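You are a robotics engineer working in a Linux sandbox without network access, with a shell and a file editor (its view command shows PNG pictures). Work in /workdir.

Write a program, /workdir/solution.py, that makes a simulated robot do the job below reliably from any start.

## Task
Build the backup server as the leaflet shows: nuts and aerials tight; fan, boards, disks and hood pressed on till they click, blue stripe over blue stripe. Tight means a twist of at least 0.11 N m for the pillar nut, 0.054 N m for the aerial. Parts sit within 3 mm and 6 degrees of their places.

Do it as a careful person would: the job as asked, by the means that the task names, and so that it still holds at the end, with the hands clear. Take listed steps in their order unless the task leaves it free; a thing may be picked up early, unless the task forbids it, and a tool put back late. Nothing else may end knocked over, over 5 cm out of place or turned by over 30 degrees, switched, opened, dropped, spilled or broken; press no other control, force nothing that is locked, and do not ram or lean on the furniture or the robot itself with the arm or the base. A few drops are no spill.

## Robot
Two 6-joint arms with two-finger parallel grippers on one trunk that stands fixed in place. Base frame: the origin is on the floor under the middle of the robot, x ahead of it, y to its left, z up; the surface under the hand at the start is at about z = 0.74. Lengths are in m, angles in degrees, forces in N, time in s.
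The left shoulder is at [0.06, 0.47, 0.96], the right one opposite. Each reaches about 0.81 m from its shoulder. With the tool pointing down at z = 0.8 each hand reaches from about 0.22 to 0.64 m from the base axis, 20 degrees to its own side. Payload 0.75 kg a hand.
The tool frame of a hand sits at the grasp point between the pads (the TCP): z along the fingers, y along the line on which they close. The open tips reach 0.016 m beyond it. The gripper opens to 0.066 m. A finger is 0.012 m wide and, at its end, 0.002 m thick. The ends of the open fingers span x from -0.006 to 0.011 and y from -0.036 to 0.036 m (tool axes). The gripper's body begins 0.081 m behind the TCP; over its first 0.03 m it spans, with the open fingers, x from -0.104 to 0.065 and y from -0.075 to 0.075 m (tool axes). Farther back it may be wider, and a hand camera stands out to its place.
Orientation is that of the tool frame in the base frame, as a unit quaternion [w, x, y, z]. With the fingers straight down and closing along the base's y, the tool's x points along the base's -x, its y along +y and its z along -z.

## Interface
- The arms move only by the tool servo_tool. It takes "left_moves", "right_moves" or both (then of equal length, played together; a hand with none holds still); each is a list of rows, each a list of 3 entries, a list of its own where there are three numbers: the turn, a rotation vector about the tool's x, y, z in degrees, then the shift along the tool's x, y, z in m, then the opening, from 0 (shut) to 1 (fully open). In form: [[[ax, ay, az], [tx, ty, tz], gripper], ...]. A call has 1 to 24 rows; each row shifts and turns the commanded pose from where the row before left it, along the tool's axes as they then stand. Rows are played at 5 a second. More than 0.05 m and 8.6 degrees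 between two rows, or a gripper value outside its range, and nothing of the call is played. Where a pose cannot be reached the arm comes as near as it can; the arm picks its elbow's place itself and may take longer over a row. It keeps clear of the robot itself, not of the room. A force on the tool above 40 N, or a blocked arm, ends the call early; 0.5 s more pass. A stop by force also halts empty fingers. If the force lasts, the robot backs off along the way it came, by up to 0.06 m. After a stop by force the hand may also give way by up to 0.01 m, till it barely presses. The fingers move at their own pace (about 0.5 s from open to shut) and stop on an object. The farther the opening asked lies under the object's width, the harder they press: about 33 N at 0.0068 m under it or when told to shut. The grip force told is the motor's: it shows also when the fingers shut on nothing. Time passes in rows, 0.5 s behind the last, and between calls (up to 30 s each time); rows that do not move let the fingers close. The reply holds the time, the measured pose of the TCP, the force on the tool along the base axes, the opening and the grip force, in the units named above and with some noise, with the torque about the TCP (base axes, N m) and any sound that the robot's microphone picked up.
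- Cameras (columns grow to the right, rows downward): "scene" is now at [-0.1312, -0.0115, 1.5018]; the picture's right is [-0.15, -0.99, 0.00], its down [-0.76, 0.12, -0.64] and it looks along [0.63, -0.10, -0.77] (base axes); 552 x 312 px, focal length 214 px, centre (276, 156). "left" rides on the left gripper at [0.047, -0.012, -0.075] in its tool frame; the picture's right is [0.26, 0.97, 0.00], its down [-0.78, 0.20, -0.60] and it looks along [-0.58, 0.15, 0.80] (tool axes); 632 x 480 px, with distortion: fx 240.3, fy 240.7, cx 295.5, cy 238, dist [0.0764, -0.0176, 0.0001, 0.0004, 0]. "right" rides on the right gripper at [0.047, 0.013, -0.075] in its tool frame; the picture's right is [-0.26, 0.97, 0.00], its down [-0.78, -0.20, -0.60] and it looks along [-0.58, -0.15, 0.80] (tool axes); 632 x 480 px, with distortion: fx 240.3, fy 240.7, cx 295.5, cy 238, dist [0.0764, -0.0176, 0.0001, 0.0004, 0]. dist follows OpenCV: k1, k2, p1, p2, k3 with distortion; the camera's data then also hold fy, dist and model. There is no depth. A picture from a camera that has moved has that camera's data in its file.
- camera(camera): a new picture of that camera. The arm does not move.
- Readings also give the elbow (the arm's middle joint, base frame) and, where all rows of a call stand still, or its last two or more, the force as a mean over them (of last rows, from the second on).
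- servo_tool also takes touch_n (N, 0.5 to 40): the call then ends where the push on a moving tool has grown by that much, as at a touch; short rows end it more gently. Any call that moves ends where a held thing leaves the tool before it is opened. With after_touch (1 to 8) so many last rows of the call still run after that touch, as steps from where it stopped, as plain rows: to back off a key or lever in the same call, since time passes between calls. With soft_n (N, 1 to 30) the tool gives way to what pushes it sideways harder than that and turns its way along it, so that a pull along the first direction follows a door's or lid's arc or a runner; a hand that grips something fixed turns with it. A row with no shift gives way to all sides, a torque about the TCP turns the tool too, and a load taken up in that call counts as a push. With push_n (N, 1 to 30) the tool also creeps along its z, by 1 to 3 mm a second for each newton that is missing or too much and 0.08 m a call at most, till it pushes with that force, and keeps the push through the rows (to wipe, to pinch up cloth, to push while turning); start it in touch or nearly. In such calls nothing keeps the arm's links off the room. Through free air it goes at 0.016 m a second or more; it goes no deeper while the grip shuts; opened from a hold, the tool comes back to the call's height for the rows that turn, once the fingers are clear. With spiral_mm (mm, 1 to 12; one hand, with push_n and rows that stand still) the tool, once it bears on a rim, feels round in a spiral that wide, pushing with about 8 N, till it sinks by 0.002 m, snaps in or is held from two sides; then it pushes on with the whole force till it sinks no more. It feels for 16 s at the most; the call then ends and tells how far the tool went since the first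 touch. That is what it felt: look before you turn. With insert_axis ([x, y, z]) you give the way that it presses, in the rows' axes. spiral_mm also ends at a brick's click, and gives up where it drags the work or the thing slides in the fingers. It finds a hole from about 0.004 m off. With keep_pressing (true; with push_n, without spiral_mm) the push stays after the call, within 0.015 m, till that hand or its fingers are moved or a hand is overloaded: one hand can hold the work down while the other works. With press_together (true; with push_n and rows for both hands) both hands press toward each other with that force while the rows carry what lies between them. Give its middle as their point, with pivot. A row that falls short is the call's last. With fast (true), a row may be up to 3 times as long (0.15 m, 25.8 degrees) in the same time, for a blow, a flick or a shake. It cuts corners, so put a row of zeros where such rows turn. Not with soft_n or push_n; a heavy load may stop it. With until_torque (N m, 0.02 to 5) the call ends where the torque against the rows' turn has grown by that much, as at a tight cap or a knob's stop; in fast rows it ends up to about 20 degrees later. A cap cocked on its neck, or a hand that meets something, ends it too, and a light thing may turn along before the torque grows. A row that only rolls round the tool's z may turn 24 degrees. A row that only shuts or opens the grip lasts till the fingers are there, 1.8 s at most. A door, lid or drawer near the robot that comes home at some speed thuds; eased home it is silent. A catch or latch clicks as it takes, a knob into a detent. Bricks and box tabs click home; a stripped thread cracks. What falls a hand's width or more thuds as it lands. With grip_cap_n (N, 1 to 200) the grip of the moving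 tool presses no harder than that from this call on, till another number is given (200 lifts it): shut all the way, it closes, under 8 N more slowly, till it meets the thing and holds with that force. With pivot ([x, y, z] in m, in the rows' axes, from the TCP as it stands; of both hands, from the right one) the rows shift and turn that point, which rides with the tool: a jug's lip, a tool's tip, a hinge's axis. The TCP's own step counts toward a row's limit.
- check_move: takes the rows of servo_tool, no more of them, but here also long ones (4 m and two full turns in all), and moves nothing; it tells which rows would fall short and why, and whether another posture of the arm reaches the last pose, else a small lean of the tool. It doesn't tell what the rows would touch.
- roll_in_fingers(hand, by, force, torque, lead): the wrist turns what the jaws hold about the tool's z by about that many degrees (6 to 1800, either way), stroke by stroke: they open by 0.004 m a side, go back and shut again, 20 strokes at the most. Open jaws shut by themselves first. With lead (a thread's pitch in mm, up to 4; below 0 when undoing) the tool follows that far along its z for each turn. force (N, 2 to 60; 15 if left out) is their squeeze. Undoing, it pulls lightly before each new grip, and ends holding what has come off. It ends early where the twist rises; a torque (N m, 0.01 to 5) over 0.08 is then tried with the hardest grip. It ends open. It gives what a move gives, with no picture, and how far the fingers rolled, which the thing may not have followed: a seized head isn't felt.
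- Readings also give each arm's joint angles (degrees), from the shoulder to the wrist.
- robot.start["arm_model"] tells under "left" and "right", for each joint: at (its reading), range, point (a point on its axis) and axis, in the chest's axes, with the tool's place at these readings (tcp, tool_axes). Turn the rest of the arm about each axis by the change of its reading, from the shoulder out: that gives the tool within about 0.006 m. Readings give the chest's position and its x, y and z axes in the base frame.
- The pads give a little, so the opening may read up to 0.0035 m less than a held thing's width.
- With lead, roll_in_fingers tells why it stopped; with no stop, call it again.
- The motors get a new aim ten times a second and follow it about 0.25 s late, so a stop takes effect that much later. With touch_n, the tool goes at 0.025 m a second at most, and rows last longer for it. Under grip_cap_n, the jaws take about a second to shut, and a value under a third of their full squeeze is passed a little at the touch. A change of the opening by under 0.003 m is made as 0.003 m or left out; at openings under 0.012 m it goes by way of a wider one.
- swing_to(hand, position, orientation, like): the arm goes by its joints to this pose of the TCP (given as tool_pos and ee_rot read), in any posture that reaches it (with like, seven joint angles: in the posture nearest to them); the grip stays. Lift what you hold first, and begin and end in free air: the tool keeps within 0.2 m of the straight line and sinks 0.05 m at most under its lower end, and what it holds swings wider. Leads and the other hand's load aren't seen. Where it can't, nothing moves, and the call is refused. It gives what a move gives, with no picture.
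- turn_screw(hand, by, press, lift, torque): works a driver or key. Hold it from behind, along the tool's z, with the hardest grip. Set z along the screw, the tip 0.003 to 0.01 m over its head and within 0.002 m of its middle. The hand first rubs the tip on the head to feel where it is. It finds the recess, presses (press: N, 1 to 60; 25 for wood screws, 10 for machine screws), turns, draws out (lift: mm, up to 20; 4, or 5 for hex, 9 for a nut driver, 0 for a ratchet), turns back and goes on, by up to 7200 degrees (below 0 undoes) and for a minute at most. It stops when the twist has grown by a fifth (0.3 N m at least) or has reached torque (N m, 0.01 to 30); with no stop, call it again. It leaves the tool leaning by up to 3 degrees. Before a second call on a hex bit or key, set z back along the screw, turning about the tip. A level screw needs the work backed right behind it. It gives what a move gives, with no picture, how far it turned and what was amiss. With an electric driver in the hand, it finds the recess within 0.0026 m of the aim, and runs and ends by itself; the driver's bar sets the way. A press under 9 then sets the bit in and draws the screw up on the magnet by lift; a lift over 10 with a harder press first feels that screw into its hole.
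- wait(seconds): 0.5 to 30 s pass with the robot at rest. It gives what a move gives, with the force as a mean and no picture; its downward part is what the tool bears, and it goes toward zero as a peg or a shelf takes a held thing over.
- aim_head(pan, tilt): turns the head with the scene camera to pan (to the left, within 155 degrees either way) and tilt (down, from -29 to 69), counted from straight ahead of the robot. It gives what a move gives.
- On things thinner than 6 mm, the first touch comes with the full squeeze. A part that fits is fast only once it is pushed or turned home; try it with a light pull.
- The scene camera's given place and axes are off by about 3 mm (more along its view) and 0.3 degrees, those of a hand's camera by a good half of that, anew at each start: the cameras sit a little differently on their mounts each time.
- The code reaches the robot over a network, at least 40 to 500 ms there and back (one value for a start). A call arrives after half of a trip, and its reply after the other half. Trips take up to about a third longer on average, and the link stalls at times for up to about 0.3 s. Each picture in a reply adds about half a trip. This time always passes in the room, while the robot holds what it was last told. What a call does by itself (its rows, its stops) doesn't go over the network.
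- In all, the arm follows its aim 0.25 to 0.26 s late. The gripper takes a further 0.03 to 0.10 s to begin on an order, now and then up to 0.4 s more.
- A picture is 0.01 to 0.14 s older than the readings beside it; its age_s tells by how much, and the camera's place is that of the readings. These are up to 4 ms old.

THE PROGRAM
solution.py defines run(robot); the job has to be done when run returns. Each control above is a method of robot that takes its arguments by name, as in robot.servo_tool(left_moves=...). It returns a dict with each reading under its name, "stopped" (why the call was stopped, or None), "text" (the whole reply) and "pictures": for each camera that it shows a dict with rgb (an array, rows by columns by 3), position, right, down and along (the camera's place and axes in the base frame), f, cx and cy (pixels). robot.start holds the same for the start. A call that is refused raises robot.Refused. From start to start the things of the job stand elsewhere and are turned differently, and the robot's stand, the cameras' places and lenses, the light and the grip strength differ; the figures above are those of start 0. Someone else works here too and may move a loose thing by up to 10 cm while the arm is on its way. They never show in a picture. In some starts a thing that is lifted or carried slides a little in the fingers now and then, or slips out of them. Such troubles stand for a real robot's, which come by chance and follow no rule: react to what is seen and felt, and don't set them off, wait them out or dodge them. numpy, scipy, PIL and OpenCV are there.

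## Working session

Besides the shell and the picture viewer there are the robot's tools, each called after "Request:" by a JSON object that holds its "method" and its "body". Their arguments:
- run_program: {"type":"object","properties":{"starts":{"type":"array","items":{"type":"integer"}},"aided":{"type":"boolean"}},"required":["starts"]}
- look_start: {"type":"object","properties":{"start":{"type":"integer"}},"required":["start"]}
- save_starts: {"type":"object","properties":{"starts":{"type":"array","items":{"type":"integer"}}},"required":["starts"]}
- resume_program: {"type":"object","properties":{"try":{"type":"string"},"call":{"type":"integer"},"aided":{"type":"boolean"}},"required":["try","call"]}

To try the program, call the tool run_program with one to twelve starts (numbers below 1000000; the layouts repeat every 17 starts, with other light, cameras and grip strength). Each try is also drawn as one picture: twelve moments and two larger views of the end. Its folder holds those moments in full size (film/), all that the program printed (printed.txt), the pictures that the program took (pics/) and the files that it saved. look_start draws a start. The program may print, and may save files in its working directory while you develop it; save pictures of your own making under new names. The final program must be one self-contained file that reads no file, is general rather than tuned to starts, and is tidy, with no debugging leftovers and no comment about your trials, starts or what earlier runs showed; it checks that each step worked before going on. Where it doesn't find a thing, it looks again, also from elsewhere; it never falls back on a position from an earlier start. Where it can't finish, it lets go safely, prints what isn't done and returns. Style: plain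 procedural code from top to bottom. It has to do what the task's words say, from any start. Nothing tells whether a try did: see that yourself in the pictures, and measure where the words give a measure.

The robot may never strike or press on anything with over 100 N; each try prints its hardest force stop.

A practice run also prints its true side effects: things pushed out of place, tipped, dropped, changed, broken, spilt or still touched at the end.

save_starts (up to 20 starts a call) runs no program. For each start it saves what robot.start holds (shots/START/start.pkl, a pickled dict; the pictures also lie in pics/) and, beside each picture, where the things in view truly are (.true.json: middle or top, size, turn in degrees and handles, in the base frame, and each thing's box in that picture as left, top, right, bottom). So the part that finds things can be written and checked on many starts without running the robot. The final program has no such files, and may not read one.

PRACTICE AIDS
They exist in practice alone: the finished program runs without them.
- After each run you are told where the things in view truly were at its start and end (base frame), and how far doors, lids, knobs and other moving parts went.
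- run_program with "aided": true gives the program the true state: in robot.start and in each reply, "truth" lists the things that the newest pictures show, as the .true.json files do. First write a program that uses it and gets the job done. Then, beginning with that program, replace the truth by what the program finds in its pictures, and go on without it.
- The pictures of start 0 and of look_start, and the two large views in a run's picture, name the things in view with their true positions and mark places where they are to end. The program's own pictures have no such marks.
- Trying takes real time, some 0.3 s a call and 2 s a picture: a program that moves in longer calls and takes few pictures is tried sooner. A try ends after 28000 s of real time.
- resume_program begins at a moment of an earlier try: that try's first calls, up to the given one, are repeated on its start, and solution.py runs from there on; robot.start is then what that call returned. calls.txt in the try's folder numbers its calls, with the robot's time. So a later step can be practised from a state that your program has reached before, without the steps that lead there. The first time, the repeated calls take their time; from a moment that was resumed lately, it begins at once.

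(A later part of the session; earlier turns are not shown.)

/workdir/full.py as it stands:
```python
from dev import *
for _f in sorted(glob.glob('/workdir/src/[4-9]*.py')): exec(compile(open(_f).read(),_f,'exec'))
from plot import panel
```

```bash
cd /workdir; cat src/47_search.py src/50_grips.py
```

```text
# ---------------------------------------------------------------- searching the table

CELL = 3 * MM
CELLS = np.stack(np.meshgrid(np.arange(0.14, 0.72, CELL), np.arange(-0.45, 0.60, CELL), indexing="ij"), -1)
LYING = {"nut": at(-20, 0, 4.46) @ spin(Y, 82.3 * DEG), "aerial": at(-40, 0, 7.1) @ spin(Y, 91.8 * DEG)}
# The colour that gives a thing away, the height at which it shows (mm), and the turns that its patch leaves open.
SIGNS = {"case": ("board", 10, (0, 180)), "hood": ("hood", 86, (0, 180)), "card holder": ("wood", 14, (0, 180)),
         "peg holder": ("wood", 14, (0, 180)), "fan": ("red", 10, (0, 22, 45, 67)), "nut": ("brass", 8, (0, 180)),
         "heat sink": ("fins", 20, (0, 22, 45, 67, 90, 112, 135, 157)), "processor": ("board", 2, (0,)),
         "aerial": ("black", 8, (0, 180))}


def tint(rgb):
    """Redness, blueness and brightness, as logarithms against the table's colour."""
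    level = np.log((np.asarray(rgb, np.float32) + 8) / (np.array(LOOKS["table"][0], np.float32) + 8))
    return np.stack([level[..., 0] - level[..., 1], level[..., 2] - level[..., 1], level[..., 1]], -1)


def likeness(view, look):
    """How much each pixel looks like this material, from 0 to 1."""
    if "tint" not in view:
        view["tint"] = tint(view["image"] / view["gain"].astype(np.float32))
    aim = tint(LOOKS["table" if look == "fins" else look][0])
    colour, strength = view["tint"][..., :2], norm(aim[:2])
    if strength < 0.2:
        off = (view["tint"] - aim) / (0.07 + 0.1 * strength, 0.07 + 0.1 * strength, {"table": 0.5, "hood": 0.3}.get(look, 0.7))
    else:
        along, across = colour @ aim[:2] / strength, colour @ (aim[1], -aim[0]) / strength
        off = np.dstack([np.log(np.maximum(along, 1e-3) / strength) / (0.45 if look == "wood" else 0.75),
                         np.arctan2(across, along) / 0.25, (view["tint"][..., 2] - aim[2]) / 0.8])
    like = np.exp(-0.5 * (np.square(np.square(off))).sum(-1)).astype(np.float32)
    if look == "fins":
        grey = np.log(view["rgb"].mean(-1, dtype=np.float32) + 20)
        stripes = cv2.medianBlur(cv2.blur(np.abs(grey - cv2.medianBlur(grey, 5)), (3, 3)), 5)
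        like = cv2.blur(like, (5, 5)) * np.clip(stripes / 0.04 - 0.5, 0, 1)
    return like


def camera_of(view):
    node = NODES[view["hand"]]
    return tool_pose(view["hand"], view["joints"] + node["offsets"]) @ NODES[view["hand"] + " camera"]["pose"]


def table_map(views, look, height):
    """For each cell of the table, the best likeness that any view shows at this height over it."""
    points = np.dstack([CELLS, np.full(CELLS.shape[:2], TABLE_Z + height)])
    best = np.zeros(CELLS.shape[:2], np.float32)
    for view in views:
        seen = apply(inverse(camera_of(view)), points)
        pixels = project(view, seen)
        best = np.maximum(best, sample(likeness(view, look), pixels) * (in_picture(view, pixels) & (seen[..., 2] > 0.05)))
    return best


def stencil(shape, rest, look):
    """The thing from above: positive where it has this look, negative on a band round that patch."""
    corners = apply(rest, [shape["low"], shape["high"]])
    span = np.arange(-1, 1.001, 1 / int(np.abs(corners).max() * 1.5 / CELL + 7)) * int(np.abs(corners).max() * 1.5 / CELL + 7) * CELL
    inside = np.zeros((len(span), len(span)), np.uint8)
    for solid in shape["solids"]:
        if solid["look"] == look:
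            outline = apply(rest, solid_corners(solid))[:, 1::-1] / CELL + len(span) // 2
            cv2.fillConvexPoly(inside, cv2.convexHull(np.round(outline * 16).astype(np.int32)), 1, shift=4)
    band = cv2.dilate(inside, np.ones((11, 11))) - cv2.dilate(inside, np.ones((3, 3)))
    return (inside / inside.sum() - band / band.sum()).astype(np.float32)


def likely_places(name, views, rest, count):
    """The poses on the table at which the views show the most of the thing's colour."""
    look, height, turns = SIGNS[kind_of(name)]
    found = table_map(views, look, height * MM)
    for other in THINGS:
        if other in NODES and other != name and not rides_on(other, "peg holder") and pose_of(other)[2, 3] < TABLE_Z + 0.05:
            local = apply(inverse(pose_of(other)), np.dstack([CELLS, np.full(found.shape, pose_of(other)[2, 3])]))
            if SIGNS.get(kind_of(other), ("",))[0] == look or kind_of(other) in ("hood", "disk"):
                found[((local > shape_of(other)["low"] - CELL) & (local < shape_of(other)["high"] + CELL)).all(-1)] = 0
    kernel = stencil(shape_of(name), rest, look)
    yaws = np.arange(0, 180, 5 if len(turns) < 3 else 30)
    middle = (len(kernel) // 2,) * 2
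    scores = np.array([cv2.filter2D(found, -1, cv2.warpAffine(kernel, cv2.getRotationMatrix2D(middle, float(yaw), 1), kernel.shape),
                                    borderType=cv2.BORDER_CONSTANT) for yaw in yaws])
    best, places = scores.max(0), []
    while len(places) < count and best.max() > 0.15:
        cell = np.unravel_index(best.argmax(), best.shape)
        places.append([flat(*CELLS[cell], (yaws[scores[:, cell[0], cell[1]].argmax()] + extra) * DEG) for extra in turns])
        best[norm(CELLS - CELLS[cell]) < 0.025] = 0
    return places


def recall(view):
    """Puts the hand, in thought, where it was when it took this view."""
    stand_at(view["hand"], view["joints"])
    return view


def shown(view, name):
    """How large a thing stands in a view, counting only what is not hidden."""
    eye, shape = inverse(camera_of(view)), shape_of(name)
    probes = np.array([(x, y, 0.8) for x in np.linspace(0, 1, 4) for y in np.linspace(0, 1, 4)])
    points = apply(eye @ pose_of(name), shape["low"] + (shape["high"] - shape["low"]) * probes)
    clear = in_picture(view, project(view, points)) & (points[:, 2] > 0.02)
    others = bodies_in(recall(view), name)[:len(FINGERS) if name in HOLDERS else None]
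    clear &= cast(points / points[:, 2:], others, eye[:3, 2])[0] > points[:, 2]
    return clear.mean() ** 2 * max(-unit(points.mean(0)) @ eye[:3, 2], 0) / norm(points.mean(0))


def best_first(views, name):
    worth = [shown(view, name) for view in views]
    return [views[i] for i in np.argsort(worth)[::-1] if worth[i] > 0.05 * max(worth)]


def support(view, name):
    """The share of a thing's edges that the view shows at their places."""
    eye = inverse(pose_of(recall(view)["hand"] + " camera"))
    pose = eye @ pose_of(name)
    edges = visible_edges(view, shape_of(name), pose, bodies_in(view), eye[:3, 2])
    if len(edges["points"]) < 8:
        return 0.25
    find_edges(view, edges, pose, 4)
    return edge_misfit(view, edges, pose, 2.5)[1].mean()


def lay(name, place, rest, shifts, turns):
    """Notes a thing as resting on the table; a holder is noted with its parts."""
    rolls = not np.allclose(rest, np.eye(4))
    note(name, None, place @ rest,
         spread_about(inverse(rest), (shifts, shifts, 7 if rolls else 0.2), (0.1, 15 if rolls else 0.1, turns)))
    for part, (holder, store) in STORES.items():
        if holder == name:
            note(part, name, store, spread((0.5, 0.5, 0.2), 1.0))


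def on_top(name, place, rest):
    """The place, lifted till the thing lies on what is there."""
    lifted = frame(p=np.outer(np.arange(0, 0.11, 2 * MM), Z)) @ place
    return lifted[(clearance(lifted @ rest, balls_of(name), [name], table=False) > -1.5 * MM).argmax()]


def search(name, views, rest=np.eye(4)):
    """Looks for a thing anywhere on the table and notes it. False if no view shows it."""
    trials = []
    for places in likely_places(name, views, rest, 3):
        turns = 3 if name in HOLDERS + ("case", "hood") else 9
        if turns > 3:
            tops = [on_top(name, place, rest) for place in places]
            places = [top for top in tops if top[2, 3] > TABLE_Z + 4 * MM] + places
        lay(name, places[0], rest, 4, turns)
        for view in best_first(views, name)[:1 if turns == 3 else 2]:
            for place in places:
                lay(name, place, rest, 4, turns)
                fit = fit_thing(recall(view), name)
                if fit is not None and fit["share"] > 0.3:
                    NODES[name]["pose"] = pose_of(view["hand"] + " camera") @ fit["pose"]
                    shares = [fit["share"]] + [support(view, part) for part in STORES if STORES[part][0] == name]
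                    trials.append((np.mean(shares) * (1 - 5 / len(fit["edges"]["points"])), place, turns))
        if trials and max(trial[0] for trial in trials) > 0.62:
            break
    score, place, turns = max(trials, key=lambda trial: trial[0], default=(0, None, None))
    if score < 0.36:
        NODES.pop(name, None)
        for part in STORES:
            if STORES[part][0] == name:
                NODES.pop(part, None)
        return False
    lay(name, place, rest, 4, turns)
    for view in best_first(views, name):
        notice(recall(view), name)
    return True


def ground(name):
    """Takes in that a loose part touches what lies under it."""
    drops = np.arange(6, -12, -0.25) * MM
    clear = clearance(frame(p=np.outer(drops, Z)) @ pose_of(name), balls_of(name), [name]) > 0
    if clear[0] and not clear[-1]:
        level = frame(pose_of(name)[:3, :3].T)
        insist(None, name, above(pose_of(name), drops[clear.argmin()]), spread_about(level, (50, 50, 0.4), 90))


def think_again(views):
    """Goes through the views once more from the present estimate, which is now near enough for every fit."""
    DOUBT[:] = 0
    for hand in HANDS:
        loosen(hand, WOBBLE)
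        loosen(hand + " camera", MOUNT_DOUBT)
        loosen(hand + " joints", 0.15 * OFFSETS_DOUBT)
        look_at_fingers(recall(next(view for view in views if view["hand"] == hand)))
    found = [name for name in THINGS if name in NODES and NODES[name]["parent"] is None]
    for name in found:
        rest = LYING.get(kind_of(name), np.eye(4))
        lay(name, pose_of(name) @ inverse(rest), rest, 4, 3)
    for name in found:
        for view in best_first(views, name):
            notice(recall(view), name)
        if kind_of(name) in RODS:
            ground(name)


def covered(name, margin):
    """The cells of the table that lie under a thing or within this margin of it."""
    shape, pose = shape_of(name), pose_of(name)
    corners = apply(pose, shape["low"] + (shape["high"] - shape["low"]) * np.array(list(np.ndindex(2, 2, 2))))
    cells = np.zeros(CELLS.shape[:2], np.uint8)
    cv2.fillConvexPoly(cells, cv2.convexHull(np.round((corners[:, :2] - CELLS[0, 0])[:, ::-1] / CELL).astype(np.int32)), 1)
    return cv2.distanceTransform(1 - cells, cv2.DIST_L2, 5) * CELL <= margin


def map_the_table(views):
    """Notes for each cell how far it is from the table's edges and from things that are no part of the job."""
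    bare = table_map(views, "table", 0) > 0.3
    under = np.any([covered(name, 0) for name in THINGS], axis=0)
    rows, columns = np.flatnonzero(under.any(1)), np.flatnonzero(under.any(0))
    SESSION["far"] = CELLS[rows[-1], 0, 0] + 0.01
    bare |= np.any([covered(name, 0.045 if name == "hood" else 0.02) for name in THINGS], axis=0)
    near = np.flatnonzero(bare[:, columns[0]:columns[-1]].mean(1) > 0.75)[0]
    bare[:near] = bare[rows[-1] + 4:] = bare[:, :max(columns[0] - 3, 0)] = False
    bare = cv2.medianBlur(bare.astype(np.uint8), 5)
    SESSION["bare"] = cv2.distanceTransform(np.pad(bare, 1), cv2.DIST_L2, 5)[1:-1, 1:-1] * CELL


def camera_at(x, y, z, tip, swivel):
    """A hand's camera that looks down, tipped forward and swivelled by so many degrees."""
    return frame(turn(Z, swivel * DEG) @ turn(Y, -tip * DEG) @ np.array([[0, 1, 0], [1, 0, 0], [0, 0, -1]]), (x, y, z))


LOOKOUTS = ({"left": ((0.30, 0.13, 1.09, 22, 0), (0.31, 0.10, 1.12, 48, -10), (0.33, 0.33, 1.12, 50, 5), (0.29, 0.32, 1.13, 28, 0)),
             "right": ((0.30, -0.13, 1.09, 20, 0), (0.28, -0.06, 1.12, 38, 10), (0.34, -0.14, 1.12, 52, 0))},
            {"left": ((0.42, 0.19, 1.08, 38, -30), (0.47, 0.32, 1.08, 34, 0), (0.29, 0.05, 1.08, 24, -20), (0.38, 0.46, 1.10, 25, 0)),
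             "right": ((0.42, -0.19, 1.08, 38, 30), (0.47, -0.33, 1.08, 32, 10), (0.30, -0.30, 1.08, 15, 0))})


def views_from(lookouts):
    views = []
    for hand in HANDS:
        if held_by(hand) != "hood":
            park(other(hand))
            for lookout in lookouts[hand]:
                travel(hand, joints_for(hand, camera_at(*lookout) @ inverse(MOUNTS[hand])))
                views.append(take_view(hand))
            park(hand)
    return views


def back_to_now():
    for hand in HANDS:
        stand_at(hand, ARMS[hand]["joints"])


def first_survey():
    """Finds all that the job needs, and maps the table."""
    views = []
    for lookouts in LOOKOUTS:
        views += views_from(lookouts)
        for hand in HANDS:
            look_at_fingers(recall(next(view for view in views[::-1] if view["hand"] == hand)))
        missing = [name for name in ("case", "hood") + HOLDERS + ("fan", "heat sink", "nut 1", "nut 2")
                   if name not in NODES and not search(name, views, LYING.get(kind_of(name), np.eye(4)))]
        if not missing:
            think_again(views)
            map_the_table(views)
        back_to_now()
        if not missing:
            return
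    raise Trouble("not found: " + ", ".join(missing))


# ---------------------------------------------------------------- ways to hold the parts

LEANS = (0, -8, 8, -16, 16, -24, 24, -32, 32, -40, 40)


def pinch(point, axis, width, depth, leans=LEANS, cost=0.0, play=5, fits=32):
    """Grips at a point of a part (mm) that close along an axis and lean about it, the tips `depth` beyond the point.

    With a lean of up to `fits` degrees, a grip also serves to fit the part.
    """
    grips = []
    for lean in leans:
        for side in SIDES:
            along = turn(axis, lean * DEG) @ (X if axis is Z else -Z)
            pads = frame(np.array([np.cross(side * axis, along), side * axis, along]).T, np.array(point) * MM)
            reach = depth - 4 * abs(np.sin(lean * DEG)) * (fits > 0)
            grips.append(dict(pads=pads, pose=pads @ frame(p=reach * MM * Z - TIP), width=width * MM, lean=lean,
                              opening=min(width + 2 * play, 66) * MM, cost=cost, fits=abs(lean) <= fits and axis is not Z))
    return grips


GRIPS = {
    "processor": [grip for axis in (X, Y) for grip in pinch((0, 0, 2.5), axis, 38, 2.2, LEANS[:7])],
    "heat sink": pinch((0, 0, 14), X, 46.2, 8) + pinch((0, 0, 18), X, 46.2, 4, cost=0.3, play=3),
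    "fan": [grip for axis in (X, Y) for grip in pinch((0, 0, 7), axis, 46, 4.5)],
    "nut": (pinch((0, 0, 29), Y, 14.8, 5, (0,), fits=0)
            + pinch((0, 0, 28), Y, 14.8, 4, (-38, -44, -52, -67, -82, -97, -112, -127), fits=0)
            + pinch((0, 0, 28), Y, 14.8, 3, (-33, -44, -82, -120, -131), cost=0.3, play=11, fits=0)
            + pinch((0, 0, 28), Y, 14.8, 3, (-60, -82, -104), cost=0.3, play=2.5, fits=0)
            + pinch((0, 0, 14), Y, 9, 3, (-67, -82, -97), cost=0.3, play=4, fits=0)
            + pinch((0, 0, 12), Y, 9, 1, (-37, -52, -112, -127), cost=0.6, play=8, fits=0)
            + pinch((0, 0, 17), Z, 33.6, 2.5, (0,), cost=0.5, play=4, fits=0)
            + pinch((0, 0, 17), Z, 33.6, 0.5, (-45, -25, 25, 45), cost=0.8, fits=0)),
    "wireless card": pinch((0, 0, 25), Y, 4, 9, play=4),
    "memory": pinch((0, 0, 24), X, 4, 9, play=3.5),
    "disk": pinch((0, 0, 60), X, 10, 10, play=4),
    "hood": pinch((0, 0, 96), Y, 14, 8),
    "aerial": pinch((0, 0, 68), Y, 9.6, 8, (0,), fits=0) + pinch((0, 0, 55), Y, 10.3, 2.5, (-20, -35, -48, -68, -92, -115), fits=0),
    "case": (pinch((13.1, 0, 14), X, 9.56, 3) + pinch((45.1, 0, 21), X, 15.8, 6, cost=0.4, play=4)
             + pinch((-79.1, 0, 14), X, 9.56, 3, cost=0.8, play=3.5) + pinch((77.1, 0, 21), X, 15.8, 6, cost=0.8, play=3.5)
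             + [grip for y in (-68.6, 68.6) for grip in pinch((0, y, 15), Y, 2, 4, cost=0.8, play=4)]),
}
WEIGHTS = {"hood": 2.0}


def spins(count):
    return spin(Z, np.arange(count) * 2 * np.pi / count)


def stances(name):
    """The poses that a part may be taken to have when it is gripped, and what each costs.

    A rod looks the same when it is spun, and a lying one swings into line between the closing pads.
    """
    pose = pose_of(name)
    if kind_of(name) not in RODS or held_by_any(name):
        return pose[None], np.zeros(1)
    if abs(pose[2, 2]) > 0.9:
        return pose @ spins(24), np.zeros(24)
    pose = pose @ spin(Z, np.arctan2(pose[2, 1], pose[2, 0]) + np.pi)
    head = shift(*apply(pose, 0.65 * shape_of(name)["high"] * Z))
    roll, skew = np.array([(roll, skew) for roll in (0, -11, 11, -22, 22) for skew in (0, -12, 12, -24, 24, -36, 36)]).T
    return head @ spin(Z, skew * DEG) @ inverse(head) @ pose @ spin(Z, roll * DEG), np.abs(roll) / 40 + np.abs(skew) / 40


def picking_costs(name):
    """The stances of a part where it is now, and the cost of each grip on each."""
    poses, extra = stances(name)
    if held_by_any(name):
        return poses, np.array([[[0 if held_by(hand) == name and ARMS[hand]["grip"] is grip else np.inf
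                                  for grip in GRIPS[kind_of(name)]] for hand in HANDS]])
    costs = grip_costs(name, poses) + extra[:, None, None]
    for i, grip in enumerate(GRIPS[kind_of(name)] if kind_of(name) in RODS else ()):
        fingers = np.einsum("sij,bj->sbi", inverse(pose_of(name)) @ poses @ grip["pose"], hand_points(grip["opening"]))
        costs[shape_gaps(shape_of(name), fingers[..., :3], 1).min(1) < 2 * MM, :, i] = np.inf
    return poses, costs


def hand_points(width):
    return hand_balls(width) * (1, 1, 1, 0) + (0, 0, 0, 1)


def seat_of(name):
    base, seat = SEATS[name]
    return pose_of(base) @ seat


def seat_turns(name):
    """The turns about its own axis with which a part fits its seat."""
    return spins({"heat sink": 2, "fan": 4, "nut": 24, "aerial": 24}.get(kind_of(name), 1))


def ease(hand, tools):
    """What it costs a hand to work at these poses: more when it leans or is near a limit, and endless beyond."""
    room = joint_room(readings_for(hand, tools))
    return np.where(room > 0, 0.9 * (1 - tools[..., 2, 2] ** 2) + 0.4 * np.maximum(1 - room / (12 * DEG), 0) ** 2, np.inf)


def grip_costs(name, poses, wanted=True):
    """The cost of each grip of each hand on a part at each of these poses; endless where it is not to be had."""
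    grips = GRIPS[kind_of(name)]
    tools = poses[:, None] @ np.array([grip["pose"] for grip in grips])
    costs = np.stack([ease(hand, tools) for hand in HANDS], 1) + [grip["cost"] for grip in grips] + np.where(wanted, 0, np.inf)
    for i, grip in enumerate(grips):
        balls = hand_balls(grip["opening"])
        live = np.flatnonzero(np.isfinite(costs[:, :, i]).any(1))
        lowest = (tools[live, i, 2, :3] @ balls[:, :3].T - balls[:, 3]).min(1, initial=1) + tools[live, i, 2, 3]
        costs[live[lowest < TABLE_Z - 1.5 * MM], :, i] = np.inf
        live = live[lowest >= TABLE_Z - 1.5 * MM]
        gaps = clearance(tools[live, i], balls, [name], table=False, enough=4 * MM)
        costs[live, :, i] += np.where(gaps > -1 * MM, 0.5 * (1 - gaps / (4 * MM)) ** 2, np.inf)[:, None]
    return costs


def fitting_costs(name):
    return grip_costs(name, seat_of(name) @ seat_turns(name), [grip["fits"] for grip in GRIPS[kind_of(name)]])


# ---------------------------------------------------------------- planning a part's way to its seat

def room_map(but, overhang=0.0):
    """For each cell of the table, how far it is from the edges and from all things but these."""
    taken = np.any([covered(name, 0) for name in THINGS if name in NODES and not any(rides_on(name, b) for b in but)], axis=0)
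    return np.minimum(SESSION["bare"] + overhang * (SESSION["bare"] > 0),
                      cv2.distanceTransform((~taken).astype(np.uint8), cv2.DIST_L2, 5) * CELL - CELL / 2)


def footprint_room(name, poses, room):
    """The least value of a map of the table under a thing, at each of these poses."""
    shape = shape_of(name)
    steps = [np.linspace(low, high, 2 + int((high - low) / 0.022)) for low, high in zip(shape["low"], shape["high"])]
    steps[2] = steps[2][:1] if poses[..., 2, 2].min() > 0.99 else steps[2]
    least = np.full(poses.shape[:-2], np.inf)
    for point in np.stack(np.meshgrid(*steps), -1).reshape(-1, 3):
        cell = np.clip(np.round((poses[..., :2, :3] @ point + poses[..., :2, 3] - CELLS[0, 0]) / CELL), 0, np.array(room.shape) - 1)
        least = np.minimum(least, room[cell[..., 0].astype(int), cell[..., 1].astype(int)])
    return least


def resting_places(name, room):
    """Free places for a part, as poses by spot and by turn, and what each costs."""
    rests = [np.eye(4)] + ([LYING["nut"]] if kind_of(name) == "nut" else [])
    spots = CELLS[::4, ::4][room[::4, ::4] > 0.012]
    spots = spots[np.argsort(-np.minimum(footprint_room(name, frame(p=np.c_[spots, 0 * spots[:, 0]])[:, None] @ spins(8), room).max(1), 0.05)
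                             + 0.1 * np.abs(spots[:, 1]))]
    chosen = []
    for spot in spots:
        if all(norm(spot - taken) > 0.02 + 0.1 * abs(spot[1]) for taken in chosen) and len(chosen) < 70:
            chosen.append(spot)
    poses = np.array([shift(*spot, TABLE_Z) @ spins(24) @ rest for spot in chosen for rest in rests])
    gaps = footprint_room(name, poses, room)
    return poses, np.where(gaps > 0.008, 1 + 0.5 * np.maximum(1 - gaps / 0.03, 0) ** 2, np.inf)


def next_hop(name, fitting, room=None):
    """The first hop of the best way to the seat: the part's stance, the hand, the grip and where to leave it.

    That last is None where this grip serves to fit the part. With `room` given, the part is left within it in any case.
    """
    grips, fitting = GRIPS[kind_of(name)], fitting.min(0)
    starts, now = picking_costs(name)
    direct = togo = fitting + (0 if room is None else np.inf)
    if (now + togo).min() > 1.3:
        poses, tolls = resting_places(name, room_map([name]) if room is None else room)
        spins_freely = (kind_of(name) in RODS) & (poses[:, :, 2, 2] > 0.9)
        wanted = np.isfinite(tolls).reshape(-1, 1, 1) & ([grip["cost"] == 0 for grip in grips] | np.isfinite(now).any((0, 1)))
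        costs = grip_costs(name, poses.reshape(-1, 4, 4), wanted).reshape(*tolls.shape, *fitting.shape)
        togo = fitting
        for _ in range(4):
            onward = np.minimum((costs + togo).min((2, 3)), np.inf if room is None else 9)
            onward = np.where(spins_freely, onward.min(1, keepdims=True), onward)
            via = (costs + (onward + tolls)[..., None, None]).reshape(-1, *fitting.shape)
            togo = np.minimum(fitting, via.min(0))
        togo = np.minimum(direct, via.min(0))
    if not np.isfinite((now + togo).min()):
        raise Trouble("no grip leads the " + name + " to its seat")
    stance, hand, grip = np.unravel_index((now + togo).argmin(), now.shape)
    target = None if togo[hand, grip] == direct[hand, grip] else poses.reshape(-1, 4, 4)[via[:, hand, grip].argmin()]
    return starts[stance], HANDS[hand], grips[grip], target


def held_by_any(name):
    return NODES[name]["parent"] in HANDS
```

```bash
cd /workdir; cat src/55_case.py src/60_handling.py exp/dev.py exp/e_case.py t_plan.py allplan.sh dev.py t1.py
```

```text
# ---------------------------------------------------------------- planning where the case is worked on

LOOSE = ("heat sink", "fan", "nut 1", "nut 2")


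def in_case(name):
    """A part's seat in the case's frame."""
    return np.eye(4) if name == "case" else in_case(SEATS[name][0]) @ SEATS[name][1]


def work_costs(poses, names):
    """For each pose of the case, how hard it is to fit these parts there, going by the arms' reach."""
    total = np.zeros(len(poses))
    for name in names:
        grips, best = GRIPS[kind_of(name)], np.full(len(poses), 4.0 if kind_of(name) == "aerial" else 30.0)
        now = picking_costs(name)[1].min(0)
        now = np.minimum(now, np.minimum(1.2 + now.min(1, keepdims=True), 5 if name == "hood" else 2.5))
        for i in range(0, len(grips), 2):
            for seat in in_case(name) @ seat_turns(name)[:1 if kind_of(name) in RODS else None] if grips[i]["fits"] else ():
                wrists = poses[:, :3, :3] @ apply(seat @ grips[i]["pose"], -HAND_LENGTH * Z) + poses[:, :3, 3]
                for h, hand in enumerate(HANDS):
                    spare = 0.588 - norm(wrists - SHOULDERS[hand])
                    cost = now[h, i:i + 2].min() + 2 * np.sin(grips[i]["lean"] * DEG) ** 2 + 0.5 * np.maximum(1 - spare / 0.025, 0) ** 2
                    best = np.minimum(best, np.where(spare > 0, cost, np.inf))
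        total += best
    return total


def plan_case_path(names):
    """The poses through which to slide the case to the best place for fitting these parts."""
    start = pose_of("case")
    steps = [start[i, 3] + np.arange(-count, count + 1) * 0.008 for i, count in ((0, 36), (1, 28))]
    steps[0] = steps[0][:45]
    grid = np.stack(np.meshgrid(*steps, heading(start) + np.arange(72) * 5 * DEG, indexing="ij"), -1)
    poses = frame(turn(Z, grid[..., 2]), np.concatenate([grid[..., :2], np.full_like(grid[..., 2:], TABLE_Z)], -1))
    first, loose = (36, 28, 0), [name for name in THINGS if name in NODES and movable(name)]
    gaps = footprint_room("case", poses, room_map(["case"] + loose, 0.012))
    tolls = np.where(gaps >= np.clip(gaps[first], 0.001, 0.006), 0.03 + 0.2 * np.maximum(1 - gaps / 0.016, 0) ** 2, np.inf)
    tolls[[0, -1]] = tolls[:, [0, -1]] = np.inf
    in_way = np.zeros(tolls.shape)
    for name in loose:
        in_way += footprint_room("case", poses, np.where(covered(name, 0.016), 0.0, 1.0)) == 0
    tolls += 0.02 * in_way
    spent, before = np.full(tolls.shape, np.inf), None
    spent[first] = 0
    moves = [(axis, way) for axis in range(3) for way in SIDES]
    while not np.array_equal(spent, before):
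        before = spent
        for axis, way in moves:
            spent = np.minimum(spent, np.roll(spent, way, axis) + tolls)
    open_nodes = np.argwhere(np.isfinite(spent))
    index = tuple(open_nodes.T)
    scores = spent[index] + 0.7 * in_way[index] + 10 * tolls[index] + work_costs(poses[index], names)
    path = [open_nodes[scores.argmin()]]
    while spent[tuple(path[0])] > 0:
        around = [(path[0] + way * np.eye(3, dtype=int)[axis]) % spent.shape for axis, way in moves]
        path.insert(0, min(around, key=lambda node: spent[tuple(node)]))
    path = grid[tuple(np.array(path).T)]
    path[:, 2] = np.unwrap(path[:, 2])
    for _ in range(6):
        path[1:-1] = (path[:-2] + 2 * path[1:-1] + path[2:]) / 4
    return np.array([flat(*node) for node in path])


def movable(name):
    """True of a part that lies loose on the table."""
    return name in SEATS and name != "hood" and NODES[name]["parent"] is None


def room_beside(path, name):
    """The room on the table for a part, outside the way of the case."""
    here, swept = NODES["case"]["pose"], []
    for pose in path:
        NODES["case"]["pose"] = pose
        swept.append(covered("case", 0.008))
    NODES["case"]["pose"] = here
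    return cv2.distanceTransform((~np.any(swept, axis=0)).astype(np.uint8), cv2.DIST_L2, 5) * CELL


# ---------------------------------------------------------------- taking and leaving

class Astray(Trouble):
    """A thing is not where it was thought to be."""


def look(hand, *names):
    """Takes a picture and learns from it where these things are. Gives those that are not at their places."""
    view = take_view(hand)
    if held_by(hand) is None:
        look_at_fingers(view)
    return [name for name in names if notice(view, name) is False]


def reach_for(hand, pose):
    joints = readings_for(hand, pose)
    if joint_room(joints) < -4 * DEG:
        raise Trouble("a place is beyond the " + hand + " hand's reach")
    return joints


def set_width(hand, width):
    send(hand, [ARMS[hand]["aim"]] * 2, width)


def pick(hand, name, grip):
    park(other(hand))
    set_width(hand, grip["opening"])
    travel(hand, raised(hand, reach_for(hand, pose_of(name) @ grip["pose"]), 0.045))
    for height in (0.018, 0):
        loosen(name, spread(0.3, 0.2))
        if look(hand, name):
            raise Astray(name)
        goal = reach_for(hand, above(pose_of(name) @ grip["pose"], height))
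        move(hand, goal, 8 * MM)
        settle(hand, goal)
    set_width(hand, 0)
    if abs(ARMS[hand]["width"] - grip["width"] + 1 * MM) > 3.5 * MM:
        set_width(hand, grip["opening"])
        raise Trouble("the " + name + " did not come between the pads")
    attach(name, hand)
    loosen(name, spread_about(grip["pads"], (0.7, 1.5, 0.7), 2.0))
    insist(hand, name, inverse(grip["pose"]), spread_about(grip["pads"], (30, 0.15, 30), (0.5, 60, 0.5)))
    ARMS[hand].update(grip=grip, load=WEIGHTS.get(name, 0.0))
# ---- development harness (not part of the final program)
import pickle, time, os
_LOG=[None]; _N=[0]; _TRUTH={}
KIND={'server case':'case','server hood':'hood','slotted holder':'card holder','peg holder':'peg holder','cooling fan':'fan','pillar nut':'nut','heat sink':'heat sink','processor':'processor','aerial':'aerial','hard disk':'disk','memory module':'memory','wireless card':'wireless card'}
np.set_printoptions(precision=2,suppress=True,linewidth=200)
def log(*a):
    if _LOG[0] is None: _LOG[0]=open('log.txt','a')
    print('[%d]'%_N[0],*a,file=_LOG[0],flush=True)
def say(*a): log(*a); print(*a)
def tw(T): t=to_twist(T); return np.round(np.r_[t[:3]/MM,t[3:]/DEG],1)
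class Spy:
    def __init__(s,r): s.r=r; s.start=r.start; s.Refused=r.Refused
    def __getattr__(s,k):
        def f(**kw):
            _N[0]+=1; rep=getattr(s.r,k)(**kw)
            if rep.get('truth') is not None and rep.get('pictures'): _TRUTH['now']=rep['truth']
            lines=[l for l in rep.get('text','').replace('. ','.\n').split('\n') if any(w in l.lower() for w in ('click','thud','crack','sound','heard','left the','slid','slip'))]
            if rep.get('stopped') or lines: log('   <%s>'%k,rep.get('stopped'),lines)
            return rep
        return f
def save(tag):
    pickle.dump((NODES,DOUBT,ARMS,{k:v for k,v in SESSION.items() if k!='robot'},_N[0]),open('ck_%s.pkl'%tag.replace(' ','_'),'wb')); log('CHECKPOINT',tag,'call',_N[0])
def load(robot,path):
    n,d,a,s,c=pickle.load(open(path,'rb')); NODES.update(n); DOUBT[:]=d; ARMS.update(a); SESSION.update(s,robot=Spy(robot)); _N[0]=c
def truth(name):
    ts=[t for t in _TRUTH.get('now',[]) if KIND.get(t['name'])==kind_of(name)]
    if not ts or name not in NODES: return None
    c=apply(pose_of(name),(shape_of(name)['low']+shape_of(name)['high'])/2); t=min(ts,key=lambda t:norm(t['centre']-c))
    return 'true %s yaw %s tilt %s est-true %s'%(t['centre'],t['yaw'],t['tilt'],np.round((c-t['centre'])/MM,0))
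_notice=notice; _take_view=take_view; _fit_thing=fit_thing; _LAST={}
def fit_thing(view,name,*a,**k):
    _LAST['fit']=f=_fit_thing(view,name,*a,**k); return f
def notice(view,name,*a,**k):
    r=_notice(view,name,*a,**k); f=_LAST['fit']
    if view.get('call')==_N[0] and not SESSION.get('quiet'):
        log('   see',name,r,f and 'share %.2f n %d surprise %.1f %s'%(f['share'],len(f['edges']['points']),f['surprise'],np.round(np.r_[f['twist'][:3]/MM,f['twist'][3:]/DEG],1)))
        if f:
            im=view.setdefault('drawn',cv2.resize(view['rgb'][...,::-1],None,fx=2,fy=2,interpolation=cv2.INTER_CUBIC)); e=f['edges']
            for p,w in zip(project(view,apply(f['pose'],e['points'])),edge_misfit(view,e,f['pose'],1.0)[1]):
                cv2.circle(im,tuple(int(v) for v in np.round((p+0.5)*16-4)),8,(0,255,0) if w>0.3 else (255,0,255),-1,cv2.LINE_AA,3)
            cv2.imwrite('see_%04d.jpg'%_N[0],im)
    return r
def take_view(hand):
    v=_take_view(hand); v['call']=_N[0]; return v
def state(h): a=ARMS[h]; return 'F %s T %s w %.1f sq %.0f'%(a['force'],a['torque'],a['width']/MM,a['squeeze'])
def best_grip(name,hands=HANDS,pose=None,f=lambda g:True):
    P=pose_of(name) if pose is None else pose; O=[]
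    for h in hands:
        for g in GRIPS[kind_of(name)]:
            T=P@g['pose']; r=joint_room(readings_for(h,T))
            if f(g) and r>2*DEG and clearance(T[None],hand_balls(g['opening']),[name])[0]>0: O.append((g['cost']-min(r,0.3),h,g))
    return min(O,key=lambda o:o[0])[1:]
def run(robot):
    wake_arms(Spy(robot)); first_survey(); save('survey')
    h,g=best_grip('case'); say(h,g['lean'])
    pick(h,'case',g); say('gripped',state(h)); save('grip')
    P=pose_of(h)
    for dz in (0.005,0.012,0.025):
        q=readings_for(h,above(P,dz)); move(h,q,4*MM); settle(h,q); loosen('case',spread(2,3)); look(h,'case'); say(dz,state(h),tw(inverse(P)@pose_of(h)),truth('case'),tw(NODES['case']['pose']@g['pose']))
    move(h,readings_for(h,P),4*MM); say(state(h)); set_width(h,g['opening']); say(state(h))
    move(h,readings_for(h,above(P,0.025)),4*MM); say(state(h))
from full import *
import time
ORDER=list(SEATS)
def loadw(s):
    n,d,S=pickle.load(open(f'/tmp/world{s}.pkl','rb')); NODES.clear(); NODES.update(n); DOUBT[:]=d; SESSION.update(S)
def picture(extra=(),label=''):
    sc=1.6; im=np.dstack([np.where(SESSION['bare']>0,255,200)]*3).astype(np.uint8)[::-1,::-1]; im=cv2.resize(im,None,fx=sc,fy=sc)
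    px=lambda p:(int((CELLS[0,-1,1]-p[1])/CELL*sc),int((CELLS[-1,0,0]-p[0])/CELL*sc))
    for sy,c in((0.47,(255,0,0)),(-0.47,(0,0,255))): cv2.circle(im,px((0.06,sy)),int(0.585/CELL*sc),c,1,cv2.LINE_AA)
    def box(n,T,col):
        sh=shape_of(n); c=apply(T,sh['low']+(sh['high']-sh['low'])*np.array(list(np.ndindex(2,2,2))))
        cv2.polylines(im,[cv2.convexHull(np.array([px(p) for p in c]))],True,col,1,cv2.LINE_AA)
        if n in('case','hood'): cv2.line(im,px(apply(T,[-.03,-.0735,0])),px(apply(T,[.03,-.0735,0])),(255,0,0),3)
    for n in THINGS:
        if n in NODES: box(n,pose_of(n),(0,0,0))
    for n,T,col in extra: box(n,T,col)
    cv2.putText(im,label,(5,20),0,0.6,(0,0,0),2); return im
def simulate(s,verbose=True):
    loadw(s); t0=time.time(); ex=[]; out=[]; base=pickle.dumps(NODES); hops=0
    def slide(names):
        nonlocal hops
        path=plan_case_path(names); out.append('CASE->%.2f,%.2f,%d'%(*path[-1][:2,3],heading(path[-1])/DEG))
        for n in sorted([n for n in THINGS if n in NODES and movable(n)],key=lambda n:'nut' in n):
            beside=room_beside(path,n)
            if footprint_room(n,pose_of(n),beside)<0.004:
                here=NODES['case']['pose']; NODES['case']['pose']=path[-1]; 
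                if SEATS[n][0]!='case':
                    sk=NODES['heat sink']; NODES['heat sink']=dict(parent='case',pose=SEATS['heat sink'][1])
                f=fitting_costs(n); NODES['case']['pose']=here
                if SEATS[n][0]!='case': NODES['heat sink']=sk
                st,h,g,T=next_hop(n,f,np.minimum(beside,room_map([n]))); NODES[n].update(pose=T,parent=None); ex.append((n,T,(0,150,255))); out.append('clear %s:%s%d'%(n,h[0],g['lean'])); hops+=1
        NODES['case']['pose']=path[-1]; ex.append(('case',path[-1],(0,160,0)))
    try:
        slide(ORDER)
        for i,n in enumerate(ORDER):
            try: next_hop(n,fitting_costs(n))
            except Trouble: out.append('RESLIDE'); slide([n]*3+ORDER[i+1:])
            txt=n[:4]+':'
            for k in range(6):
                st,h,g,T=next_hop(n,fitting_costs(n)); txt+='%s%d,'%(h[0],g['lean']); hops+=1
                if T is None: NODES[n].update(parent=SEATS[n][0],pose=SEATS[n][1]); break
                NODES[n].update(pose=T,parent=None); ex.append((n,T,(255,0,255)))
            out.append(txt)
    except Trouble as e: out.append('!!!! '+str(e))
    print(s,' '.join(out),'hops',hops,'t',round(time.time()-t0),flush=True)
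    NODES.update(pickle.loads(base)); return picture(ex,str(s))
if __name__=='__main__':
    for s in map(int,sys.argv[1:]): cv2.imwrite(f'/tmp/plan{s}.png',simulate(s))
export OMP_NUM_THREADS=1 OPENBLAS_NUM_THREADS=1
(python3 t_plan.py 23 0 1 2 3 4 5 7 8 > /tmp/a.txt 2>&1 &  python3 t_plan.py 9 10 11 12 13 14 15 16 > /tmp/b.txt 2>&1; wait; cat /tmp/a.txt /tmp/b.txt | sed 's/wire:l0, memo:l0, memo:l0, disk:l0, disk:l0,/cards/; s/heat sink/sink/g'); python3 -c "
from mont import mont
mont([f'/tmp/plan{s}.png' for s in (0,1,2,3,4,5,23,7,8,9,10,11,12,13,14,15,16)],'v/a.png',4,0.9)"
import sys, json, glob, pickle, os
sys.path.insert(0,'/workdir')
for _f in sorted(glob.glob('/workdir/src/[1-3]*.py')): exec(compile(open(_f).read(),_f,'exec'))
np.set_printoptions(precision=3, suppress=True, linewidth=200)
def loadpic(f):
    c=json.load(open(f+'.json')); c['rgb']=cv2.imread(f+'.png')[...,::-1].copy(); return c
def draw(view, items, scale=2, box=None, width=1.0):
    im=cv2.resize(view['rgb'][...,::-1],None,fx=scale,fy=scale,interpolation=cv2.INTER_CUBIC)
    for e,pose in items:
        if not len(e['points']): continue
        px=project(view,apply(pose,e['points']))
        w=edge_misfit(view,e,pose,width)[1] if 'places' in e else np.ones(len(px))
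        for p,ww in zip(px,w):
            cv2.circle(im,tuple(int(v) for v in np.round((p+0.5)*scale*8-4)),8,(0,255,0) if ww>0.3 else (255,0,255),-1,cv2.LINE_AA,3)
    if box: im=im[int(box[1]*scale):int(box[3]*scale),int(box[0]*scale):int(box[2]*scale)]
    return im
from mont import mont
from t_plan import *
for s,n in ((8,'nut 1'),(10,'nut 1'),(13,'nut 2')):
    loadw(s); print('==',s,pose_of(n)[:3,3],'axis',pose_of(n)[:3,2],'far',SESSION['far']); 
    if s!=8: NODES['case']['pose']=flat(0.38,0.05,0)
    P,extra=stances(n); R=[]
    for i,g in enumerate(GRIPS['nut']):
        T=P@g['pose']; B=hand_balls(g['opening'])
        for h in HANDS:
            room=joint_room(readings_for(h,T))/DEG
            low=((T[:,2,:3]@B[:,:3].T-B[:,3]).min(1)+T[:,2,3]-TABLE_Z)/MM
            gap=clearance(T,B,[n],table=False)/MM
            own=shape_gaps(shape_of(n),np.einsum("sij,bj->sbi", inverse(pose_of(n)) @ T, hand_points(g["opening"]))[...,:3],1).min(1)/MM
            for k in range(len(P)): R.append((min(room[k],low[k]+1.5,gap[k]+1,own[k]-2),h,i,g['lean'],k,room[k],low[k],gap[k],own[k],np.arccos(-T[k,2,2])/DEG))
    for r in sorted(R,key=lambda r:-r[0])[:5]: print(r[1:5],np.round(r[5:],1))
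```

```bash
cd /workdir; ls runs start0 start0/pics v | head -80; ls /tmp/world*.pkl; cat /tmp/a.txt /tmp/b.txt; cat mont.py lay.py sv.py t_search.py | head -120
```

```text
runs:
002_start1
003_start0
004_start0
005_start0
006_start10
006_start6
008_start0
008_start6
009_start0
009_start23
010_start0
011_start1
011_start24
012_start0
013_start0
014_start40
015_start8
016_start0
016_start1
016_start2
016_start3
016_start4
016_start5
016_start6
016_start7
016_start8
017_start10
017_start11
017_start12
017_start13
017_start14
017_start15
017_start16
017_start23
017_start9
018_start8
019_start8
020_start10

start0:
pics

start0/pics:
000_left.json
000_left.png
000_right.json
000_right.png
000_scene.json
000_scene.png

v:
a.png
b.png
c.png
c_cpu.png
c_fan.png
c_hood.png
c_peg.png
c_sink.png
c_slot.png
/tmp/world0.pkl
/tmp/world1.pkl
/tmp/world10.pkl
/tmp/world11.pkl
/tmp/world12.pkl
/tmp/world13.pkl
/tmp/world14.pkl
/tmp/world15.pkl
/tmp/world16.pkl
/tmp/world2.pkl
/tmp/world23.pkl
/tmp/world3.pkl
/tmp/world4.pkl
/tmp/world5.pkl
/tmp/world7.pkl
/tmp/world8.pkl
/tmp/world9.pkl
23 CASE->0.41,0.04,-106 clear fan:l-8 proc:l0, heat:l0, nut :r-67,l0, nut :l-67,l0, fan:l0, wire:l0, memo:l0, memo:l0, disk:l8, disk:l8, hood:r16, aeri:r0,l0, aeri:r0, hops 17 t 56
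0 CASE->0.33,0.02,174 clear heat sink:l0 clear fan:l0 clear nut 1:l-52 proc:r-8, heat:l0, nut :l0, nut :r-97,l-38,r0, fan:l0, wire:l0, memo:l0, memo:l0, disk:l0, disk:l0, hood:r0, aeri:r0, aeri:r0, hops 18 t 34
1 CASE->0.39,0.06,-112 clear heat sink:l-8 clear fan:l0 proc:l-16, heat:l0, nut :r-52,l0, nut :r25,r-52,l0, fan:l0, wire:l0, memo:l0, memo:l0, disk:l0, disk:l8, hood:r16, aeri:r0,l0, aeri:r0, hops 19 t 42
2 CASE->0.46,0.09,30 clear heat sink:l0 clear fan:l0 clear nut 2:l-67 proc:l-8, heat:l0, nut :l-44,l0, nut :l0, fan:l0, wire:l-8, memo:l0, memo:l0, disk:l0, disk:l0, hood:r-32, aeri:r0,l0, aeri:r0,l0, hops 19 t 34
3 CASE->0.36,0.10,83 clear heat sink:l0 clear nut 1:l-67 proc:l-8, heat:l0, nut :l0, nut :r0,l-67,l0, fan:r-16, wire:l0, memo:l0, memo:l0, disk:l0, disk:l0, hood:r-16, aeri:r0, aeri:r-35,l0, hops 18 t 33
4 CASE->0.47,0.14,92 proc:l0, heat:l0, nut :r-38,l0, nut :r-52,l0, fan:l0, wire:l16, memo:l0, memo:l0, disk:l0, disk:l0, RESLIDE CASE->0.48,0.07,27 hood:r-32, aeri:r0,l0, aeri:r0,l0, hops 17 t 58
5 CASE->0.43,0.04,10 clear fan:l8 proc:r16, heat:l-8, nut :r-44,r0, nut :r-97,l-52,l0, fan:l0, wire:l-8, memo:l0, memo:l0, disk:l-8, disk:l-8, hood:r-24, aeri:r0,l-20,l0, aeri:r0,l-20,l0, hops 21 t 43
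7 CASE->0.38,0.06,0 clear heat sink:l0 proc:l-8, heat:l0, nut :r-67,r0, nut :r-52,l0, fan:l0, wire:l0, memo:l0, memo:l0, disk:l0, disk:l8, hood:r-24, aeri:l-48,l0, aeri:r0,l-20,l0, hops 19 t 48
8 CASE->0.44,0.11,38 clear fan:l0 proc:l0, heat:l0, RESLIDE CASE->0.44,0.11,38 !!!! no grip leads the nut 1 to its seat hops 3 t 25
9 CASE->0.40,0.05,-114 clear heat sink:l0 clear nut 1:l-38 proc:l-8, heat:l0, nut :l0, nut :l-112,l-44,l0, fan:l0, wire:l0, memo:l0, memo:l0, disk:l0, disk:l8, hood:r16, aeri:r0,l0, aeri:r0, hops 18 t 41
10 CASE->0.36,0.00,10 clear fan:l16 proc:r0, heat:l0, RESLIDE CASE->0.31,0.03,140 !!!! no grip leads the nut 1 to its seat hops 3 t 28
11 CASE->0.33,0.04,168 clear heat sink:l0 clear fan:l0 proc:r-8, heat:l0, nut :l-60,l0, nut :l-67,l0, fan:l0, wire:l0, memo:l0, memo:l0, disk:l0, disk:l0, hood:r8, aeri:r0, aeri:r0, hops 17 t 41
12 CASE->0.42,0.13,45 clear fan:l0 clear nut 2:l-44 proc:l0, heat:l0, nut :l-97,l-44,l0, nut :l0, fan:l0, wire:l8, memo:l0, memo:l0, disk:l0, disk:l0, hood:r-32, aeri:r0,l0, aeri:r0,l0, hops 19 t 49
13 CASE->0.45,0.10,31 clear heat sink:l0 clear nut 1:l-38 !!!! no grip leads the nut 2 to its seat hops 2 t 17
14 CASE->0.38,0.01,169 clear fan:l0 clear nut 2:r-44 proc:r-8, heat:l-8, nut :l-52,l0, nut :r0, fan:l-8, wire:l8, memo:l24, memo:l0, disk:l0, disk:l8, hood:r0, aeri:r0, aeri:r0, hops 16 t 28
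15 CASE->0.38,0.06,11 clear heat sink:l0 clear nut 2:l-38 proc:r16, heat:l0, nut :r-52,r0, nut :l0, fan:l0, wire:l0, memo:l0, memo:l0, disk:l0, disk:l0, hood:r-16, aeri:r0,l0, aeri:r0,l0, hops 18 t 35
16 CASE->0.44,0.06,18 clear heat sink:l0 proc:l0, heat:l0, nut :l-112,l-44,l0, nut :r-38,l0, fan:l0, wire:l-8, memo:l0, memo:l0, disk:l0, disk:l-8, hood:r-24, aeri:r0,l0, aeri:r0,l0, hops 19 t 58
import sys, cv2, numpy as np
def mont(files, out, cols=2, scale=1.0, rot=False):
    ims=[cv2.imread(f) if isinstance(f,str) else f for f in files]
    if rot: ims=[i[::-1,::-1] for i in ims]
    ims=[cv2.resize(i,None,fx=scale,fy=scale,interpolation=cv2.INTER_CUBIC) for i in ims]
    h=max(i.shape[0] for i in ims); w=max(i.shape[1] for i in ims)
    rows=(len(ims)+cols-1)//cols
    M=np.zeros((rows*h,cols*w,3),np.uint8)
    for k,i in enumerate(ims):
        M[(k//cols)*h:(k//cols)*h+i.shape[0],(k%cols)*w:(k%cols)*w+i.shape[1]]=i
    cv2.imwrite(out,M)
if __name__=='__main__':
    mont(sys.argv[4:],sys.argv[1],int(sys.argv[2]),float(sys.argv[3]))
def crops(run, items, out, cols=2, scale=2.0):
    ims=[]
    for it in items:
        n,box=(it,None) if isinstance(it,str) else it
        im=cv2.imread(f'runs/{run}/pics/{n}.png')
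        if box: im=im[box[1]:box[3],box[0]:box[2]]
        ims.append(im)
    mont(ims,out,cols,scale)
from calib import *
def layout_image(things,label='',extra=None,sc=700):
    W,H=int(0.9*sc),int(0.62*sc)
    im=np.full((H,W,3),255,np.uint8)
    px=lambda p:(int((0.5-p[1])*sc),int((0.75-p[0])*sc))
    for sy,c in((0.47,(255,0,0)),(-0.47,(0,0,255))):
        for r in(0.59,0.675): cv2.circle(im,px((0.06,sy)),int(r*sc),c,1,cv2.LINE_AA)
    for t in things:
        n=t['name']; a,b=np.array(t['size'][:2])/2
        T=flat(*t['centre'][:2],t['yaw']*DEG)
        col={'server case':(0,120,0),'cooling fan':(0,0,200),'pillar nut':(0,160,220),'server hood':(120,120,120)}.get(n,(0,0,0))
        if n=='pillar nut':
            cv2.circle(im,px(t['centre']),int(0.017*sc),col,2); continue
        cv2.polylines(im,[np.array([px(p) for p in apply(T,[[a,b,0],[-a,b,0],[-a,-b,0],[a,-b,0]])])],True,col,1,cv2.LINE_AA)
        if n=='server case':
            for y in(-.044,.044): cv2.circle(im,px(apply(T,[-.033,y,0])),3,col,-1)
            cv2.line(im,px(apply(T,[-.03,-b,0])),px(apply(T,[.03,-b,0])),(255,0,0),3)
        if n=='server hood': cv2.line(im,px(apply(T,[-.03,-b,0])),px(apply(T,[.03,-b,0])),(255,0,0),3)
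    cv2.putText(im,label,(5,25),0,0.8,(0,0,0),2); cv2.rectangle(im,(0,0),(W-1,H-1),(0,0,0),1)
    return im
if __name__=='__main__':
    mont([layout_image(list(truth(s).values()),str(s),sc=540) for s in range(17)],'v/a.png',4,1)
from full import *
import time
RUNS={s:f'runs/016_start{s}' for s in range(9)}; RUNS.update({s:f'runs/017_start{s}' for s in (23,9,10,11,12,13,14,15,16)})
KIND={'server case':'case','server hood':'hood','slotted holder':'card holder','peg holder':'peg holder','cooling fan':'fan','pillar nut':'nut','heat sink':'heat sink','processor':'processor','aerial':'aerial','hard disk':'disk','memory module':'memory','wireless card':'wireless card'}
def load_survey(s):
    L=pickle.load(open(RUNS[s]+'/survey.pkl','rb')); V=[]; T={}
    for l in L:
        for t in l['truth']:
            if t['name'] in KIND: T[(KIND[t['name']],)+tuple(np.round(t['centre'],2))]=t
        if l['hand']=='scene': continue
        v=make_view(l['pic']); h=l['hand']; v.update(hand=h,width=l['width'],joints=joints_for(h,v['told']@inverse(MOUNTS[h]))); V.append(v)
    out={}
    for k,t in T.items(): out.setdefault(k[0],[]).append(t)
    return V,out
from sv import *
def err(name,P,T):
    k=kind_of(name); c=apply(P,(shape_of(name)['low']+shape_of(name)['high'])/2)
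    t=min(T[k],key=lambda t:norm(t['centre'][:2]-c[:2])); sym={'fan':90,'heat sink':180,'nut':360}.get(k,360)
    dy=(heading(P)/DEG-t['yaw']+sym/2)%sym-sym/2 if k!='nut' else np.arccos(P[2,2])/DEG-t['tilt']
    return '%d,%d,%d/%d'%(*np.round((c-t['centre'])*1000,0),round(dy))
def survey_offline(s):
    V,T=load_survey(s); note_hands()
    for h in HANDS: look_at_fingers(recall([v for v in V if v['hand']==h][0]))
    N=('case','hood','card holder','peg holder','fan','heat sink','nut 1','nut 2')
    ok=[search(name,V,LYING.get(kind_of(name),np.eye(4))) for name in N]
    think_again(V)
    return V,T,N,ok
if __name__=='__main__':
  ims=[]
  for s in map(int,sys.argv[1:]):
    t0=time.time(); V,T,N,ok=survey_offline(s)
    print(s,' '.join(n[:4]+':'+(err(n,pose_of(n),T) if o else 'MISSING') for n,o in zip(N,ok)),round(time.time()-t0),flush=True)
    if all(ok):
        map_the_table(V); pickle.dump((NODES,DOUBT,dict(SESSION)),open(f'/tmp/world{s}.pkl','wb'))
```

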